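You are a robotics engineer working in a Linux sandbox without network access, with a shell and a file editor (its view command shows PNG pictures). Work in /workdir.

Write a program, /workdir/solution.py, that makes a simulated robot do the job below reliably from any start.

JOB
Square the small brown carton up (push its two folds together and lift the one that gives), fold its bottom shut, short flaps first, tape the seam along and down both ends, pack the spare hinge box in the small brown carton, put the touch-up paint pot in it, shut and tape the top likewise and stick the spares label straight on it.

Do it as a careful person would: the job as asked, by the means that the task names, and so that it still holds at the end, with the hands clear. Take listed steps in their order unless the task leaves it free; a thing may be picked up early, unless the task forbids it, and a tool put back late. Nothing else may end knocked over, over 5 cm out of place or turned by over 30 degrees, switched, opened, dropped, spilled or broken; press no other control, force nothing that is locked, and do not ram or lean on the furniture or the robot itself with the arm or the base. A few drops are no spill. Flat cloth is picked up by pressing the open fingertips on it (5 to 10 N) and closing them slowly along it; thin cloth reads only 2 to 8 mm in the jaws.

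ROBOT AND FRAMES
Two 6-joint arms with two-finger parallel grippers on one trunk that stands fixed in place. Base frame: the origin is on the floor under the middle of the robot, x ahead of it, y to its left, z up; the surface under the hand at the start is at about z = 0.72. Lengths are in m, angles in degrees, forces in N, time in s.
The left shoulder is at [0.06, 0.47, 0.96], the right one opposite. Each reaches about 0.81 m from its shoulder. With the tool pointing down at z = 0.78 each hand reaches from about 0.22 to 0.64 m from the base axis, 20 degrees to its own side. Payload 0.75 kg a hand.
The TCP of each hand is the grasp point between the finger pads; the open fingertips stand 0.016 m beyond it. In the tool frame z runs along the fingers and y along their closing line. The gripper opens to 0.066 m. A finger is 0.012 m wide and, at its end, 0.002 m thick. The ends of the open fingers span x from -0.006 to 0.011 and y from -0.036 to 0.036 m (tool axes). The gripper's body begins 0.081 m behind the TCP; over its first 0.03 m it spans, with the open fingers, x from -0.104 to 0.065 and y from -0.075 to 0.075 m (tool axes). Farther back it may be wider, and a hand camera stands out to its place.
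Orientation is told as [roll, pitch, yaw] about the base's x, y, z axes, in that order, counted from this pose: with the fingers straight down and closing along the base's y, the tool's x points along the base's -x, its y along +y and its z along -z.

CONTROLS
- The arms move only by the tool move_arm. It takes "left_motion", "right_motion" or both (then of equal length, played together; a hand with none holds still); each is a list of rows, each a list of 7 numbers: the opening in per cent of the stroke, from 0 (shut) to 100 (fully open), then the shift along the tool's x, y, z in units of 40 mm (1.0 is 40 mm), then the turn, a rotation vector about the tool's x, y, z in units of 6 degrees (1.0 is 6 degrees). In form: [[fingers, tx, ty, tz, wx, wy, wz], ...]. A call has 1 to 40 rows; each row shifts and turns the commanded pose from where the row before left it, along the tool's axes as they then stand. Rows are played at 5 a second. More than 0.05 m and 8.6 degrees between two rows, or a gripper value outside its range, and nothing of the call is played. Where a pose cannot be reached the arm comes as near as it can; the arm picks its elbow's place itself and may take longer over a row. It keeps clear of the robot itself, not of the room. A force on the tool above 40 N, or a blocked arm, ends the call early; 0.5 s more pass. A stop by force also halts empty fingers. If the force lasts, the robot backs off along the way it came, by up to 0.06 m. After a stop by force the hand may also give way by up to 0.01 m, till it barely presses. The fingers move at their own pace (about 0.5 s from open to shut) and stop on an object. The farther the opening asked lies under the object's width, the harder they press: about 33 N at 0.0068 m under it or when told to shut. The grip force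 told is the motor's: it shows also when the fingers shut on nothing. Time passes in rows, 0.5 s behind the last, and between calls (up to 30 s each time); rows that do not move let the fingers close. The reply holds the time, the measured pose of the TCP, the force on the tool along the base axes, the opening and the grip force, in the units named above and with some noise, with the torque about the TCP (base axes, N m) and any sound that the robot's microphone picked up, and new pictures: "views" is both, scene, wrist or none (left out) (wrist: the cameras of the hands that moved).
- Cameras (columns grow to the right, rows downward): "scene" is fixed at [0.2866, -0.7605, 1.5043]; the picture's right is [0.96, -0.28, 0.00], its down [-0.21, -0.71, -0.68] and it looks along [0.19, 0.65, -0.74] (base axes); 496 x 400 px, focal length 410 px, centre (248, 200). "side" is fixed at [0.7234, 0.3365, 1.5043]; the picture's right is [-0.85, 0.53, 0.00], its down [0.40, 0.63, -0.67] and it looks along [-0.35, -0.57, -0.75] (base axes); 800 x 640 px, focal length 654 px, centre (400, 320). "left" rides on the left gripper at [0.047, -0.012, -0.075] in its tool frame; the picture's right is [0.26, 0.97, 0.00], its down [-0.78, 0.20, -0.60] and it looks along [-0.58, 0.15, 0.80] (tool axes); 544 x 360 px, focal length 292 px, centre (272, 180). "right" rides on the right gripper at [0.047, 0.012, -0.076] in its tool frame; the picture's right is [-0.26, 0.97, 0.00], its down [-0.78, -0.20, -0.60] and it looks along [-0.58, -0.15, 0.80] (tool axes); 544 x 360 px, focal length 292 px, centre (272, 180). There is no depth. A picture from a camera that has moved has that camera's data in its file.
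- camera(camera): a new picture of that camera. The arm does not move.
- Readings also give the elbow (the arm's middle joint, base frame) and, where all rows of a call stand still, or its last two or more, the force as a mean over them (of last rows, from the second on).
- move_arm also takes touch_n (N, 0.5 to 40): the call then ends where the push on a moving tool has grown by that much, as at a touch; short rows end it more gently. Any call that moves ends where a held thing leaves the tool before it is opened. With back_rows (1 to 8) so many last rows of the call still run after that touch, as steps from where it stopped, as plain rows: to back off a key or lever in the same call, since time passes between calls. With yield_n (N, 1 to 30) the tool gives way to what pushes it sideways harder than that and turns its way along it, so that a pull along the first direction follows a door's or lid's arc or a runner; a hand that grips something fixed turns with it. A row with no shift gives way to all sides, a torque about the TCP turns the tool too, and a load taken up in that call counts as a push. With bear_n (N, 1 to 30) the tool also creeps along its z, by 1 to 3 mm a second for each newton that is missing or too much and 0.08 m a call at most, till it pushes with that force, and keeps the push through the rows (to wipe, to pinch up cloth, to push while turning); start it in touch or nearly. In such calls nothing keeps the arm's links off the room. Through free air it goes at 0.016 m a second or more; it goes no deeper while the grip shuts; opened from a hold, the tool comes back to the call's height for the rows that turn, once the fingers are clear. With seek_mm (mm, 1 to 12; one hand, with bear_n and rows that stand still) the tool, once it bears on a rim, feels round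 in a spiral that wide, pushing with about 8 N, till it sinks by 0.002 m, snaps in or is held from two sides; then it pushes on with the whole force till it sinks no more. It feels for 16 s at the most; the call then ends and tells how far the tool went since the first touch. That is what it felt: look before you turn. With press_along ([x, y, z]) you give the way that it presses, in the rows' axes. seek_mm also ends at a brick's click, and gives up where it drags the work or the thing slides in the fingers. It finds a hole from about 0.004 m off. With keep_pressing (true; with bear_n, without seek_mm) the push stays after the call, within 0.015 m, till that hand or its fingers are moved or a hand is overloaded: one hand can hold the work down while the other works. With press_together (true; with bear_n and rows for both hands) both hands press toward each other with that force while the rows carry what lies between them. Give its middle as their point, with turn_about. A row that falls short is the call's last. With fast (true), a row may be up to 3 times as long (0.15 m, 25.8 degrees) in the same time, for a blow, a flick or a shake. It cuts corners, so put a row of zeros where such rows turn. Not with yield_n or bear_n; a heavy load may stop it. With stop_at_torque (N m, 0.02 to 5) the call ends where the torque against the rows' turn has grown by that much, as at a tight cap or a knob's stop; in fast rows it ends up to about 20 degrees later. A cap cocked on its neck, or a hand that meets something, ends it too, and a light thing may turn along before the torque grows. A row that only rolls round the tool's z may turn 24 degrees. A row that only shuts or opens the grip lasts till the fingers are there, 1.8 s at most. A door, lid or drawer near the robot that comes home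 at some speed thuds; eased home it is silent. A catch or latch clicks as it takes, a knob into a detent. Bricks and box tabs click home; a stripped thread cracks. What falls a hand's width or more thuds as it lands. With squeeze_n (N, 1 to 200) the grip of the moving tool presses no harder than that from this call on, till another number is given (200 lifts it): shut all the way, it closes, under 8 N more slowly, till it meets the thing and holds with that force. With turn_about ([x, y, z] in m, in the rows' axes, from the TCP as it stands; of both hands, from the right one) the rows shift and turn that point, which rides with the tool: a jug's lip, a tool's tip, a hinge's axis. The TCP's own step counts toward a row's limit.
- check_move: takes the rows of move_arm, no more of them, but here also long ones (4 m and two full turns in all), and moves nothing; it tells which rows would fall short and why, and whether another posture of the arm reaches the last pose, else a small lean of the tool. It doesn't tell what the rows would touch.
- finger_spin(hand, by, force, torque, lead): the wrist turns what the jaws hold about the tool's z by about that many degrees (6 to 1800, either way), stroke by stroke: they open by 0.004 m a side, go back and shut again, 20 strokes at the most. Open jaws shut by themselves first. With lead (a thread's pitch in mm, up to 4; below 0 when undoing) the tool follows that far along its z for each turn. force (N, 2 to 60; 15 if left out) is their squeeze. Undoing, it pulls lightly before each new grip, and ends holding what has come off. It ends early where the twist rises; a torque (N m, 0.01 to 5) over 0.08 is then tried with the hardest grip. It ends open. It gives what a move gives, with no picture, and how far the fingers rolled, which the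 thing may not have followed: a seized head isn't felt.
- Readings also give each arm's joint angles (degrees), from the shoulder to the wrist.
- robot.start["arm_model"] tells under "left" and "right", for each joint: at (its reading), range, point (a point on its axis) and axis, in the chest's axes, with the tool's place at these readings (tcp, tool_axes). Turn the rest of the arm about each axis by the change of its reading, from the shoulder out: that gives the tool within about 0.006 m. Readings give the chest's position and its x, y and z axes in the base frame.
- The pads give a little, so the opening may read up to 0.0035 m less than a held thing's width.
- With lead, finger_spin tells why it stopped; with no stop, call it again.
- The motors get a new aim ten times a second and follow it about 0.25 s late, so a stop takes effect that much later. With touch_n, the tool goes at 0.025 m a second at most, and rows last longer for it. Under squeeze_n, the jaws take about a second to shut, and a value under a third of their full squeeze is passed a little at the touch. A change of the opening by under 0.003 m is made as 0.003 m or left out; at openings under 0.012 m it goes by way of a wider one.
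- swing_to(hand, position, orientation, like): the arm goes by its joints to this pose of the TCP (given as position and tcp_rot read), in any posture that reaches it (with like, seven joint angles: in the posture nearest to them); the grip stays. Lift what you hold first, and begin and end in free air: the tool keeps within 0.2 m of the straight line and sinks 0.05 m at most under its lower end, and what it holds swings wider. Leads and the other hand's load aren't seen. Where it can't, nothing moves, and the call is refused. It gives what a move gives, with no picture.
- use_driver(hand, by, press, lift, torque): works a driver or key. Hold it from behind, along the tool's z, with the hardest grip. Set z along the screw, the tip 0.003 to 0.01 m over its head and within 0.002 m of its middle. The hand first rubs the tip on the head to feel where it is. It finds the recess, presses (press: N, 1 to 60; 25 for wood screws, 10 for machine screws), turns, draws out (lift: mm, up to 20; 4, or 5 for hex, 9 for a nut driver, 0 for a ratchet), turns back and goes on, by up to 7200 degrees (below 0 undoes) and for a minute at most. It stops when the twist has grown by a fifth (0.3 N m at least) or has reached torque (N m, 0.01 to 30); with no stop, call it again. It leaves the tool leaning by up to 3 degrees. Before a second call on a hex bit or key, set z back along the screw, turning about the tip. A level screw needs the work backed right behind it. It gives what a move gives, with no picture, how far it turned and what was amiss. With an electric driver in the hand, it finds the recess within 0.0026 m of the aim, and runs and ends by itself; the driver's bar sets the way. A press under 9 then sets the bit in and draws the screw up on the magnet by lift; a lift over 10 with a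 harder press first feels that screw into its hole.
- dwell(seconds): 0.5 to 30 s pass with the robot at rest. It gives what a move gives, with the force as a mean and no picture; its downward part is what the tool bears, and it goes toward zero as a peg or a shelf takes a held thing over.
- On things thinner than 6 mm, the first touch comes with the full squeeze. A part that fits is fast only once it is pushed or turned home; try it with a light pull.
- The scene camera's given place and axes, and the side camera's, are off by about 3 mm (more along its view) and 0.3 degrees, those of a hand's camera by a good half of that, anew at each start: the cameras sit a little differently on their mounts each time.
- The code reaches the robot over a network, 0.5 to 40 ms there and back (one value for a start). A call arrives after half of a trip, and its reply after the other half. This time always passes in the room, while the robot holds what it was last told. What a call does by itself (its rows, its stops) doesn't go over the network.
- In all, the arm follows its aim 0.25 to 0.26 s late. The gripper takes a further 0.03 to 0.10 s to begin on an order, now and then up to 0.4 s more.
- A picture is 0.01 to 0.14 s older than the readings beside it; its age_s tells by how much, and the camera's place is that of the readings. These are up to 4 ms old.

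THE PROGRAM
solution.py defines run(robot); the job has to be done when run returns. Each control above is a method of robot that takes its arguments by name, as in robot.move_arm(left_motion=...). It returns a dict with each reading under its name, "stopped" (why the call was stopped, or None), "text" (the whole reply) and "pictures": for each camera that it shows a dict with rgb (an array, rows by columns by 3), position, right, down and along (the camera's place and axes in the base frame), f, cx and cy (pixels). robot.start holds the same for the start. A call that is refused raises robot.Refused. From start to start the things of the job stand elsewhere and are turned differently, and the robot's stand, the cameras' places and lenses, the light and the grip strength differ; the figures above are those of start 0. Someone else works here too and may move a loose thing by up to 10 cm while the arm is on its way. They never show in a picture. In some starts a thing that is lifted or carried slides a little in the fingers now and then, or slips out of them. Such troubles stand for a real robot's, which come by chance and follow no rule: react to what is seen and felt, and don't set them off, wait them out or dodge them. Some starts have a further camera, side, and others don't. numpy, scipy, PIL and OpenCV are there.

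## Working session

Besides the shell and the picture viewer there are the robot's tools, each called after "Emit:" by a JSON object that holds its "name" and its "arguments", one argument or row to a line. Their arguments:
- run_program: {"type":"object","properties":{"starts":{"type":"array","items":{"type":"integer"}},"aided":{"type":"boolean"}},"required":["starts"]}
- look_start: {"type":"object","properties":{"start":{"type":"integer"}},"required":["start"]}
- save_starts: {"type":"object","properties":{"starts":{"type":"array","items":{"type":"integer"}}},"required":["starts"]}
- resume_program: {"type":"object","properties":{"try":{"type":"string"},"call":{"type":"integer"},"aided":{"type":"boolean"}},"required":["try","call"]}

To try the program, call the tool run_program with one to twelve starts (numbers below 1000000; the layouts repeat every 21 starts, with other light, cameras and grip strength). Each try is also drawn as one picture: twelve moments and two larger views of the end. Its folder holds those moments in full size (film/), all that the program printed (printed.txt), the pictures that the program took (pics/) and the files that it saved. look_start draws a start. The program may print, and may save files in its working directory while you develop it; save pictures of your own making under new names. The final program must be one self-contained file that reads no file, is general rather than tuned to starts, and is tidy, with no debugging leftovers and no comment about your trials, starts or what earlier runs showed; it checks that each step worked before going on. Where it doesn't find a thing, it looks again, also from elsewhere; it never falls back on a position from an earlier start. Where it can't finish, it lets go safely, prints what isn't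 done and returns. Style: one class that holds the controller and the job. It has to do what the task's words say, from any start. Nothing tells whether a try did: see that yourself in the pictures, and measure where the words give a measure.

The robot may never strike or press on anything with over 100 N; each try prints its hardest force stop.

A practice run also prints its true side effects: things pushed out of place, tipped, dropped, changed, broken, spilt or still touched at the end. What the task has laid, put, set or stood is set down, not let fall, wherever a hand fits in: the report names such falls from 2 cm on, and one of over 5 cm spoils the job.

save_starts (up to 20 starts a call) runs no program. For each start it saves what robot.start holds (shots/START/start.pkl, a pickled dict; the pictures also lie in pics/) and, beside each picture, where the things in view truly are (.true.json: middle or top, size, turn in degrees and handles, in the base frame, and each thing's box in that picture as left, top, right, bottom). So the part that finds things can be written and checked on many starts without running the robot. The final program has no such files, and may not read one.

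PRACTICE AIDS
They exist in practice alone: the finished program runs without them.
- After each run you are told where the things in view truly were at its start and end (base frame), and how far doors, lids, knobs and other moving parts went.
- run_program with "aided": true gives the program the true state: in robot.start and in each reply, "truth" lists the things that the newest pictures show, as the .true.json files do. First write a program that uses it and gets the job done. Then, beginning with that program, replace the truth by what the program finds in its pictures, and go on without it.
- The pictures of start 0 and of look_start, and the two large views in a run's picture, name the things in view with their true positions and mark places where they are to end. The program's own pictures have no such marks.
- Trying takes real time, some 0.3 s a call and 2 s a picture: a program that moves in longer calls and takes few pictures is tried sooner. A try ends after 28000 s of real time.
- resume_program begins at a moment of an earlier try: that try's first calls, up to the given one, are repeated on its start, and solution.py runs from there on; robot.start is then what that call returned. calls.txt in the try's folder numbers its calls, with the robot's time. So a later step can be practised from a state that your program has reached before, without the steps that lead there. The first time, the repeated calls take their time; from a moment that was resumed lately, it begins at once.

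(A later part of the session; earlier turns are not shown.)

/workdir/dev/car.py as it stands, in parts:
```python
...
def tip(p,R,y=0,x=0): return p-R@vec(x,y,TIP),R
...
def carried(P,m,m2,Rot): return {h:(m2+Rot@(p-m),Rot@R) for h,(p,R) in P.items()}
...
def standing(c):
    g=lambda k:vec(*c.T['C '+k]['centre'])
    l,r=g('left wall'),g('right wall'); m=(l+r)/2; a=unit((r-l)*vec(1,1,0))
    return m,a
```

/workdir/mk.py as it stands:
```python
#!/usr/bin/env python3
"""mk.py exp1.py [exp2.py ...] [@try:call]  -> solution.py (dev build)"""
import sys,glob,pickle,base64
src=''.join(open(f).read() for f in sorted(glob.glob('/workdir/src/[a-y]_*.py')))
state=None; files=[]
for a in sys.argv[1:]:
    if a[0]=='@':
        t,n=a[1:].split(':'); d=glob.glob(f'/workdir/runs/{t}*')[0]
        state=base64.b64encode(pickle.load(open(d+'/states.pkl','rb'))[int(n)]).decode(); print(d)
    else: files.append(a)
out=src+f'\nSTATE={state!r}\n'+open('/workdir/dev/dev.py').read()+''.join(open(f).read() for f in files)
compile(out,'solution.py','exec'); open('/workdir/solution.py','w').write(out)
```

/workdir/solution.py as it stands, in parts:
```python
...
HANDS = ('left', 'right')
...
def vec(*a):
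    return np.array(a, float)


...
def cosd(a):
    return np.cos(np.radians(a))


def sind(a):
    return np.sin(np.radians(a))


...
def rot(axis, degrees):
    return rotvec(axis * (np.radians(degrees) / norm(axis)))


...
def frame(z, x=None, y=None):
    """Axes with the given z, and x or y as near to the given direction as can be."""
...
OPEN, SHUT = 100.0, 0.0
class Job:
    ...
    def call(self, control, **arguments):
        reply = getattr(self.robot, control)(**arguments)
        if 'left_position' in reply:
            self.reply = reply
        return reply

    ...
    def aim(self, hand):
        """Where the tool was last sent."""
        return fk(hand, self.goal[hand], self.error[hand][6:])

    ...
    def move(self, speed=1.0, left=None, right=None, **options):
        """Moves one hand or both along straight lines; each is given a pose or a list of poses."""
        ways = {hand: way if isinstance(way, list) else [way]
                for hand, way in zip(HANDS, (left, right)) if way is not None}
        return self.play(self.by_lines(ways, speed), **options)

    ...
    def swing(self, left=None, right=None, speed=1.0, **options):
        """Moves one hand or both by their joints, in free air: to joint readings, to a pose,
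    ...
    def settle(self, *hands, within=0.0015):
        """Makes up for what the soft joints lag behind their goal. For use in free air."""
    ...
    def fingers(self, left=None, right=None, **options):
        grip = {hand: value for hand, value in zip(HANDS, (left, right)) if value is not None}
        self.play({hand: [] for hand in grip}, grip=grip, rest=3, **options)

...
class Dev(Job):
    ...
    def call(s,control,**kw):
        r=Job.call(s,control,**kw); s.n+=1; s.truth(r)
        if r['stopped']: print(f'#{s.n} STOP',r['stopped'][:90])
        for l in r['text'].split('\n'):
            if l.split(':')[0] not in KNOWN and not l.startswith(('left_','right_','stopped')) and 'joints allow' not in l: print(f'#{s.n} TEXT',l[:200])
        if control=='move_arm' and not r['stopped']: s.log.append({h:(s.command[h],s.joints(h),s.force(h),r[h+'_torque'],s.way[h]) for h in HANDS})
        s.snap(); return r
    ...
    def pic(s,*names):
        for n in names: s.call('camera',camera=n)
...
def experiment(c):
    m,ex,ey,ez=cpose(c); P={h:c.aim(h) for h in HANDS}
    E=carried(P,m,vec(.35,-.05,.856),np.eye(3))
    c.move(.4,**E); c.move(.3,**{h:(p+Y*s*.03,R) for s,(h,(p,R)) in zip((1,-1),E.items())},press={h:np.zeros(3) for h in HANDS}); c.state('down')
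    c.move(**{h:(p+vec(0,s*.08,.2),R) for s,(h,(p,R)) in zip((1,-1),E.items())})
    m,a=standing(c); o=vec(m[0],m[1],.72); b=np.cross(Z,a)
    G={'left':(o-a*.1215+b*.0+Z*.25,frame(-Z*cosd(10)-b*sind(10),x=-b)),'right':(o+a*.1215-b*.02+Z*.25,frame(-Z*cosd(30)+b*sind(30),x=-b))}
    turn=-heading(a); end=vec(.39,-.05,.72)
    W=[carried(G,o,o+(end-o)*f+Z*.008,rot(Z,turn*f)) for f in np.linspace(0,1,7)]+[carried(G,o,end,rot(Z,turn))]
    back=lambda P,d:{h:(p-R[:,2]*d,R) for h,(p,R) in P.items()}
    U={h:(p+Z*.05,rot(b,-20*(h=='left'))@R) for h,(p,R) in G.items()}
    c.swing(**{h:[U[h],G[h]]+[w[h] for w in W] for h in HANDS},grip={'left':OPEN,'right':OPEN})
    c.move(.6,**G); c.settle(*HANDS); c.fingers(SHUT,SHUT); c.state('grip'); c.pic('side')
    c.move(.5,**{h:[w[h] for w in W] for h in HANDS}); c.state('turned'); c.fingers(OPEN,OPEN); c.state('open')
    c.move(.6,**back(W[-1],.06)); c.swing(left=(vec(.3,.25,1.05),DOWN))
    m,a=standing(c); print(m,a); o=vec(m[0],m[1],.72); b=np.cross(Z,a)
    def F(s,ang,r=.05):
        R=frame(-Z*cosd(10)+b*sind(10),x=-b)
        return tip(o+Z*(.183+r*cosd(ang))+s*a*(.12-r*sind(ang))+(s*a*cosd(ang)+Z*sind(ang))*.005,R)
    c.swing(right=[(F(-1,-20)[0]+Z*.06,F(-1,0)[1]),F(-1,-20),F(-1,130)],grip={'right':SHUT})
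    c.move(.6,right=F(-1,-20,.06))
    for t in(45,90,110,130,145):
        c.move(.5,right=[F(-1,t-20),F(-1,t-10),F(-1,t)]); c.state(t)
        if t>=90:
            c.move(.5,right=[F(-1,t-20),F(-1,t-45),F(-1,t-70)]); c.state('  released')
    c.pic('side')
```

Emit:
{"name": "resume_program", "arguments": {
  "try": "029_start10",
  "call": 87,
  "aided": true
}}

```text
start 10: the program ran to its end; ended at 204 s after 26 calls; force stops 0; side effects: none; picture: runs/032_start10/film.png
truly, at the start (base frame, m): small brown carton middle [0.42, -0.015, 0.722], turned -85.0 degrees; spare hinge box middle [0.453, -0.429, 0.741], turned -104.0 degrees; small brown carton inside top [0.375, -0.019, 0.808], turned -85.0 degrees; touch-up paint pot middle [0.56, -0.414, 0.748], turned -125.0 degrees; spares label middle [0.587, 0.168, 0.795], turned -119.0 degrees; small brown carton back wall middle [0.436, -0.184, 0.732], turned to 178.0 degrees (shut 90.0, open 0.0); small brown carton back top flap middle [0.529, -0.175, 0.732], turned to 0.0 degrees (shut 90.0, open 0.0); small brown carton back bottom flap middle [0.342, -0.192, 0.732], turned to 0.0 degrees (shut 90.0, open 0.0); small brown carton left bottom flap middle [0.327, 0.012, 0.729], turned to 0.0 degrees (shut 90.0, open 0.0); small brown carton front bottom flap middle [0.326, -0.023, 0.722], turned to 0.0 degrees (shut 90.0, open 0.0); small brown carton left wall middle [0.416, 0.02, 0.729], turned to 2.0 degrees (shut 90.0, open 0.0); red tape gun middle [0.434, -0.557, 0.749], turned -1.0 degrees; small brown carton left top flap middle [0.506, 0.029, 0.729], turned to 0.0 degrees (shut 90.0, open 0.0); carton leaflet middle [0.799, -0.185, 0.853], turned -92.0 degrees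; small brown carton front top flap middle [0.513, -0.006, 0.722], turned to 0.0 degrees (shut 90.0, open 0.0)
truly, at the end (base frame, m): small brown carton middle [0.471, -0.126, 0.856], turned 4.0 degrees; spare hinge box middle [0.453, -0.429, 0.741], turned -104.0 degrees; small brown carton inside top [0.465, -0.039, 0.901], turned 4.0 degrees; touch-up paint pot middle [0.56, -0.414, 0.748], turned -125.0 degrees; spares label middle [0.587, 0.168, 0.795], turned -119.0 degrees; small brown carton left bottom flap middle [0.35, -0.047, 0.946], turned to 2.3 degrees (shut 90.0, open 0.0); small brown carton left wall middle [0.348, -0.047, 0.856], turned to 86.9 degrees (shut 90.0, open 0.0); small brown carton front bottom flap middle [0.471, -0.125, 0.95], turned to 0.7 degrees (shut 90.0, open 0.0); small brown carton left top flap middle [0.348, -0.047, 0.767], turned to 0.2 degrees (shut 90.0, open 0.0); small brown carton back bottom flap middle [0.468, 0.047, 0.95], turned to 1.0 degrees (shut 90.0, open 0.0); small brown carton back wall middle [0.468, 0.048, 0.856], turned to 93.1 degrees (shut 90.0, open 0.0); small brown carton front top flap middle [0.471, -0.127, 0.763], turned to -1.5 degrees (shut 90.0, open 0.0); small brown carton back top flap middle [0.468, 0.047, 0.763], turned to 1.4 degrees (shut 90.0, open 0.0); small brown carton right bottom flap middle [0.591, -0.031, 0.946], turned to -0.1 degrees (shut 90.0, open 0.0); small brown carton right wall middle [0.591, -0.031, 0.856], turned to 86.9 degrees (shut 90.0, open 0.0); small brown carton right top flap middle [0.591, -0.031, 0.767], turned to 0.5 degrees (shut 90.0, open 0.0)
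truly, parts that move: small brown carton back wall turns from 90 (shut) to 0 (open) degrees: 178 at the start, 84.7 to 178 on the way, 93.1 at the end; small brown carton back top flap turns from 90 (shut) to 0 (open) degrees: 0 at the start, 0 to 5.1 on the way, 1.4 at the end; small brown carton back bottom flap turns from 90 (shut) to 0 (open) degrees: 0 at the start, 0 to 1 on the way, 1 at the end; small brown carton left bottom flap turns from 90 (shut) to 0 (open) degrees: 0 at the start, -0.9 to 14.7 on the way, 2.3 at the end; small brown carton front bottom flap turns from 90 (shut) to 0 (open) degrees: 0 at the start, 0 to 0.8 on the way, 0.7 at the end; small brown carton left wall turns from 90 (shut) to 0 (open) degrees: 2 at the start, 2 to 95.3 on the way, 86.9 at the end; small brown carton left top flap turns from 90 (shut) to 0 (open) degrees: 0 at the start, 0 to 0.2 on the way, 0.2 at the end; small brown carton front top flap turns from 90 (shut) to 0 (open) degrees: 0 at the start, -5.2 to 0.5 on the way, -1.5 at the end
#89 down C[0.254, -0.046, 0.852] yaw -90.0 tilt 89 wall 89 botLRFB 0 1 1 1 top 0 0 0 0
#96 grip C[0.255, -0.046, 0.853] yaw -89.0 tilt 89 wall 88 botLRFB 1 2 1 1 top 0 1 0 0
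#98 turned C[0.39, -0.136, 0.858] yaw 1.0 tilt 89 wall 89 botLRFB -1 0 1 1 top 0 1 0 0
#99 open C[0.387, -0.134, 0.856] yaw 0.0 tilt 90 wall 88 botLRFB -1 0 1 1 top 0 1 0 0
[ 0.39  -0.047  0.856] [1.    0.008 0.   ]
#104 45 C[0.445, -0.129, 0.856] yaw 2.0 tilt 90 wall 88 botLRFB 2 0 1 1 top 0 1 0 0
#105 90 C[0.469, -0.128, 0.856] yaw 3.0 tilt 90 wall 88 botLRFB 2 0 1 1 top 0 1 0 0
#106   released C[0.469, -0.128, 0.856] yaw 4.0 tilt 90 wall 88 botLRFB 2 0 1 1 top 0 1 0 0
#107 110 C[0.47, -0.127, 0.856] yaw 3.0 tilt 90 wall 87 botLRFB 3 0 1 1 top 0 1 -1 1
#108   released C[0.47, -0.127, 0.856] yaw 3.0 tilt 90 wall 87 botLRFB 2 0 1 1 top 0 0 -1 0
#109 130 C[0.47, -0.125, 0.856] yaw 3.0 tilt 90 wall 87 botLRFB 6 0 1 1 top 0 0 -2 2
#110   released C[0.471, -0.126, 0.856] yaw 4.0 tilt 90 wall 87 botLRFB 1 0 1 1 top 0 0 -2 1
#111 145 C[0.459, -0.121, 0.865] yaw 4.0 tilt 90 wall 87 botLRFB 15 0 1 1 top 0 0 -5 5
#112   released C[0.471, -0.126, 0.856] yaw 4.0 tilt 90 wall 87 botLRFB 2 0 1 1 top 0 0 -2 1
```

```bash
cd /workdir
cat > dev/fold.py <<'E'
def flap_pose(o,out,half,rim,ang,r,tau):
    """fingers spread along the hinge, on the outer face of the flap whose outward direction is out"""
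    R=frame(-Z*cosd(tau)-out*sind(tau),x=-out)
    p=o+Z*(rim+r*cosd(ang))+out*(half-r*sind(ang))+(out*cosd(ang)+Z*sind(ang))*.0035
    return tip(p,R,x=.005*np.clip((90-ang-tau)/10,-1,1))
def foldtest(c):
    m,a=standing(c); o=vec(m[0],m[1],.72); b=np.cross(Z,a); print(m,a)
    def S(ang): 
        r=np.interp(ang,[0,60,135],[.068,.06,.05]); tau=np.interp(ang,[0,90,135],[25,20,12])
        return {h:flap_pose(o,a*s,.12,.183,ang,r,tau) for h,s in zip(HANDS,(-1,1))}
    def go(F,angs,speed=.5): c.move(speed,**{h:[F(t)[h] for t in angs] for h in HANDS})
    up=lambda P,d:{h:(p+Z*d,R) for h,(p,R) in P.items()}
    c.swing(**{h:[up(S(-15),.03)[h],S(-15)[h],S(60)[h],S(135)[h]] for h in HANDS},grip={'left':60,'right':60})
    go(S,[-15]); c.settle(*HANDS); go(S,[0,15,30,45]); c.state(45)
    for t in(90,115,140):
        go(S,np.linspace(t-45,t,4)[1:]); c.state(t)
        if t==140: c.pic('side')
        go(S,np.linspace(t,t-60,5)[1:]); c.state('  released')
    c.move(**up(S(80),.1))
    m,a=standing(c); o=vec(m[0],m[1],.72); b=np.cross(Z,a); print(m,a)
    def Lg(ang): 
        r=np.interp(ang,[0,90],[.068,.05]); tau=np.interp(ang,[0,90],[35,35])
        return {h:flap_pose(o,b*s,.085,.187,ang,r,tau) for h,s in zip(HANDS,(1,-1))}
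    c.swing(**{h:[up(Lg(-15),.05)[h],Lg(-15)[h],Lg(90)[h]] for h in HANDS})
    go(Lg,[-15]); c.settle(*HANDS); go(Lg,[0,15,30,45]); c.state(45); go(Lg,[60,75,90]); c.state(90); c.pic('side'); go(Lg,[97]); c.state(97)
    go(Lg,[75,60,45,30]); c.state('released'); c.move(**up(Lg(30),.06)); c.call('dwell',seconds=5); c.state('later'); c.pic('side')
E
cat > dev/e19.py <<'E'
def experiment(c):
    P={h:c.aim(h) for h in HANDS}; o=vec(.39,-.05,.72)
    c.move(.5,**{h:[carried(P,o,o+vec(-.01,-.015,dz),rot(Z,-30))[h] for dz in(.008,0)] for h in HANDS}); c.fingers(OPEN,OPEN)
    c.move(.6,**{h:(lambda p,R:(p-R[:,2]*.05*(h=='right')+Z*.045*(h=='left'),R))(*c.aim(h)) for h in HANDS})
    foldtest(c)
E
./mk.py dev/gun.py dev/car.py dev/fold.py dev/e19.py @032:98 && sed -i "s/    m,a=standing(c); o=/    m,a=vec(.38,-.065,0),rot(Z,-30)@X; o=/" solution.py && ./dry.py | grep ERR;  ./mk.py dev/gun.py dev/car.py dev/fold.py dev/e19.py @032:98
```

```text
/workdir/runs/032_start10
ERROR ['experiment:683', 'foldtest:665', 'swing:447', 'posture:350'] RuntimeError('the right hand cannot reach [ 0.512 -0.141  1.01 ] []')
/workdir/runs/032_start10
```

```bash
cd /workdir && ls && cat dev/fold.py dev/e19.py
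```

```text
b.sh
dev
dry.py
mk.py
pics
runs
shots
solution.py
src
start0
tmp
tools_montage.py
def flap_pose(o,out,half,rim,ang,r,tau):
    """fingers spread along the hinge, on the outer face of the flap whose outward direction is out"""
    R=frame(-Z*cosd(tau)-out*sind(tau),x=-out)
    p=o+Z*(rim+r*cosd(ang))+out*(half-r*sind(ang))+(out*cosd(ang)+Z*sind(ang))*.0035
    return tip(p,R,x=.005*np.clip((90-ang-tau)/10,-1,1))
def foldtest(c):
    m,a=standing(c); o=vec(m[0],m[1],.72); b=np.cross(Z,a); print(m,a)
    def S(ang): 
        r=np.interp(ang,[0,60,135],[.068,.06,.05]); tau=np.interp(ang,[0,90,135],[25,20,12])
        return {h:flap_pose(o,a*s,.12,.183,ang,r,tau) for h,s in zip(HANDS,(-1,1))}
    def go(F,angs,speed=.5): c.move(speed,**{h:[F(t)[h] for t in angs] for h in HANDS})
    up=lambda P,d:{h:(p+Z*d,R) for h,(p,R) in P.items()}
    c.swing(**{h:[up(S(-15),.03)[h],S(-15)[h],S(60)[h],S(135)[h]] for h in HANDS},grip={'left':60,'right':60})
    go(S,[-15]); c.settle(*HANDS); go(S,[0,15,30,45]); c.state(45)
    for t in(90,115,140):
        go(S,np.linspace(t-45,t,4)[1:]); c.state(t)
        if t==140: c.pic('side')
        go(S,np.linspace(t,t-60,5)[1:]); c.state('  released')
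    c.move(**up(S(80),.1))
    m,a=standing(c); o=vec(m[0],m[1],.72); b=np.cross(Z,a); print(m,a)
    def Lg(ang): 
        r=np.interp(ang,[0,90],[.068,.05]); tau=np.interp(ang,[0,90],[35,35])
        return {h:flap_pose(o,b*s,.085,.187,ang,r,tau) for h,s in zip(HANDS,(1,-1))}
    c.swing(**{h:[up(Lg(-15),.05)[h],Lg(-15)[h],Lg(90)[h]] for h in HANDS})
    go(Lg,[-15]); c.settle(*HANDS); go(Lg,[0,15,30,45]); c.state(45); go(Lg,[60,75,90]); c.state(90); c.pic('side'); go(Lg,[97]); c.state(97)
    go(Lg,[75,60,45,30]); c.state('released'); c.move(**up(Lg(30),.06)); c.call('dwell',seconds=5); c.state('later'); c.pic('side')
def experiment(c):
    P={h:c.aim(h) for h in HANDS}; o=vec(.39,-.05,.72)
    c.move(.5,**{h:[carried(P,o,o+vec(-.01,-.015,dz),rot(Z,-30))[h] for dz in(.008,0)] for h in HANDS}); c.fingers(OPEN,OPEN)
    c.move(.6,**{h:(lambda p,R:(p-R[:,2]*.05*(h=='right')+Z*.045*(h=='left'),R))(*c.aim(h)) for h in HANDS})
    foldtest(c)
```

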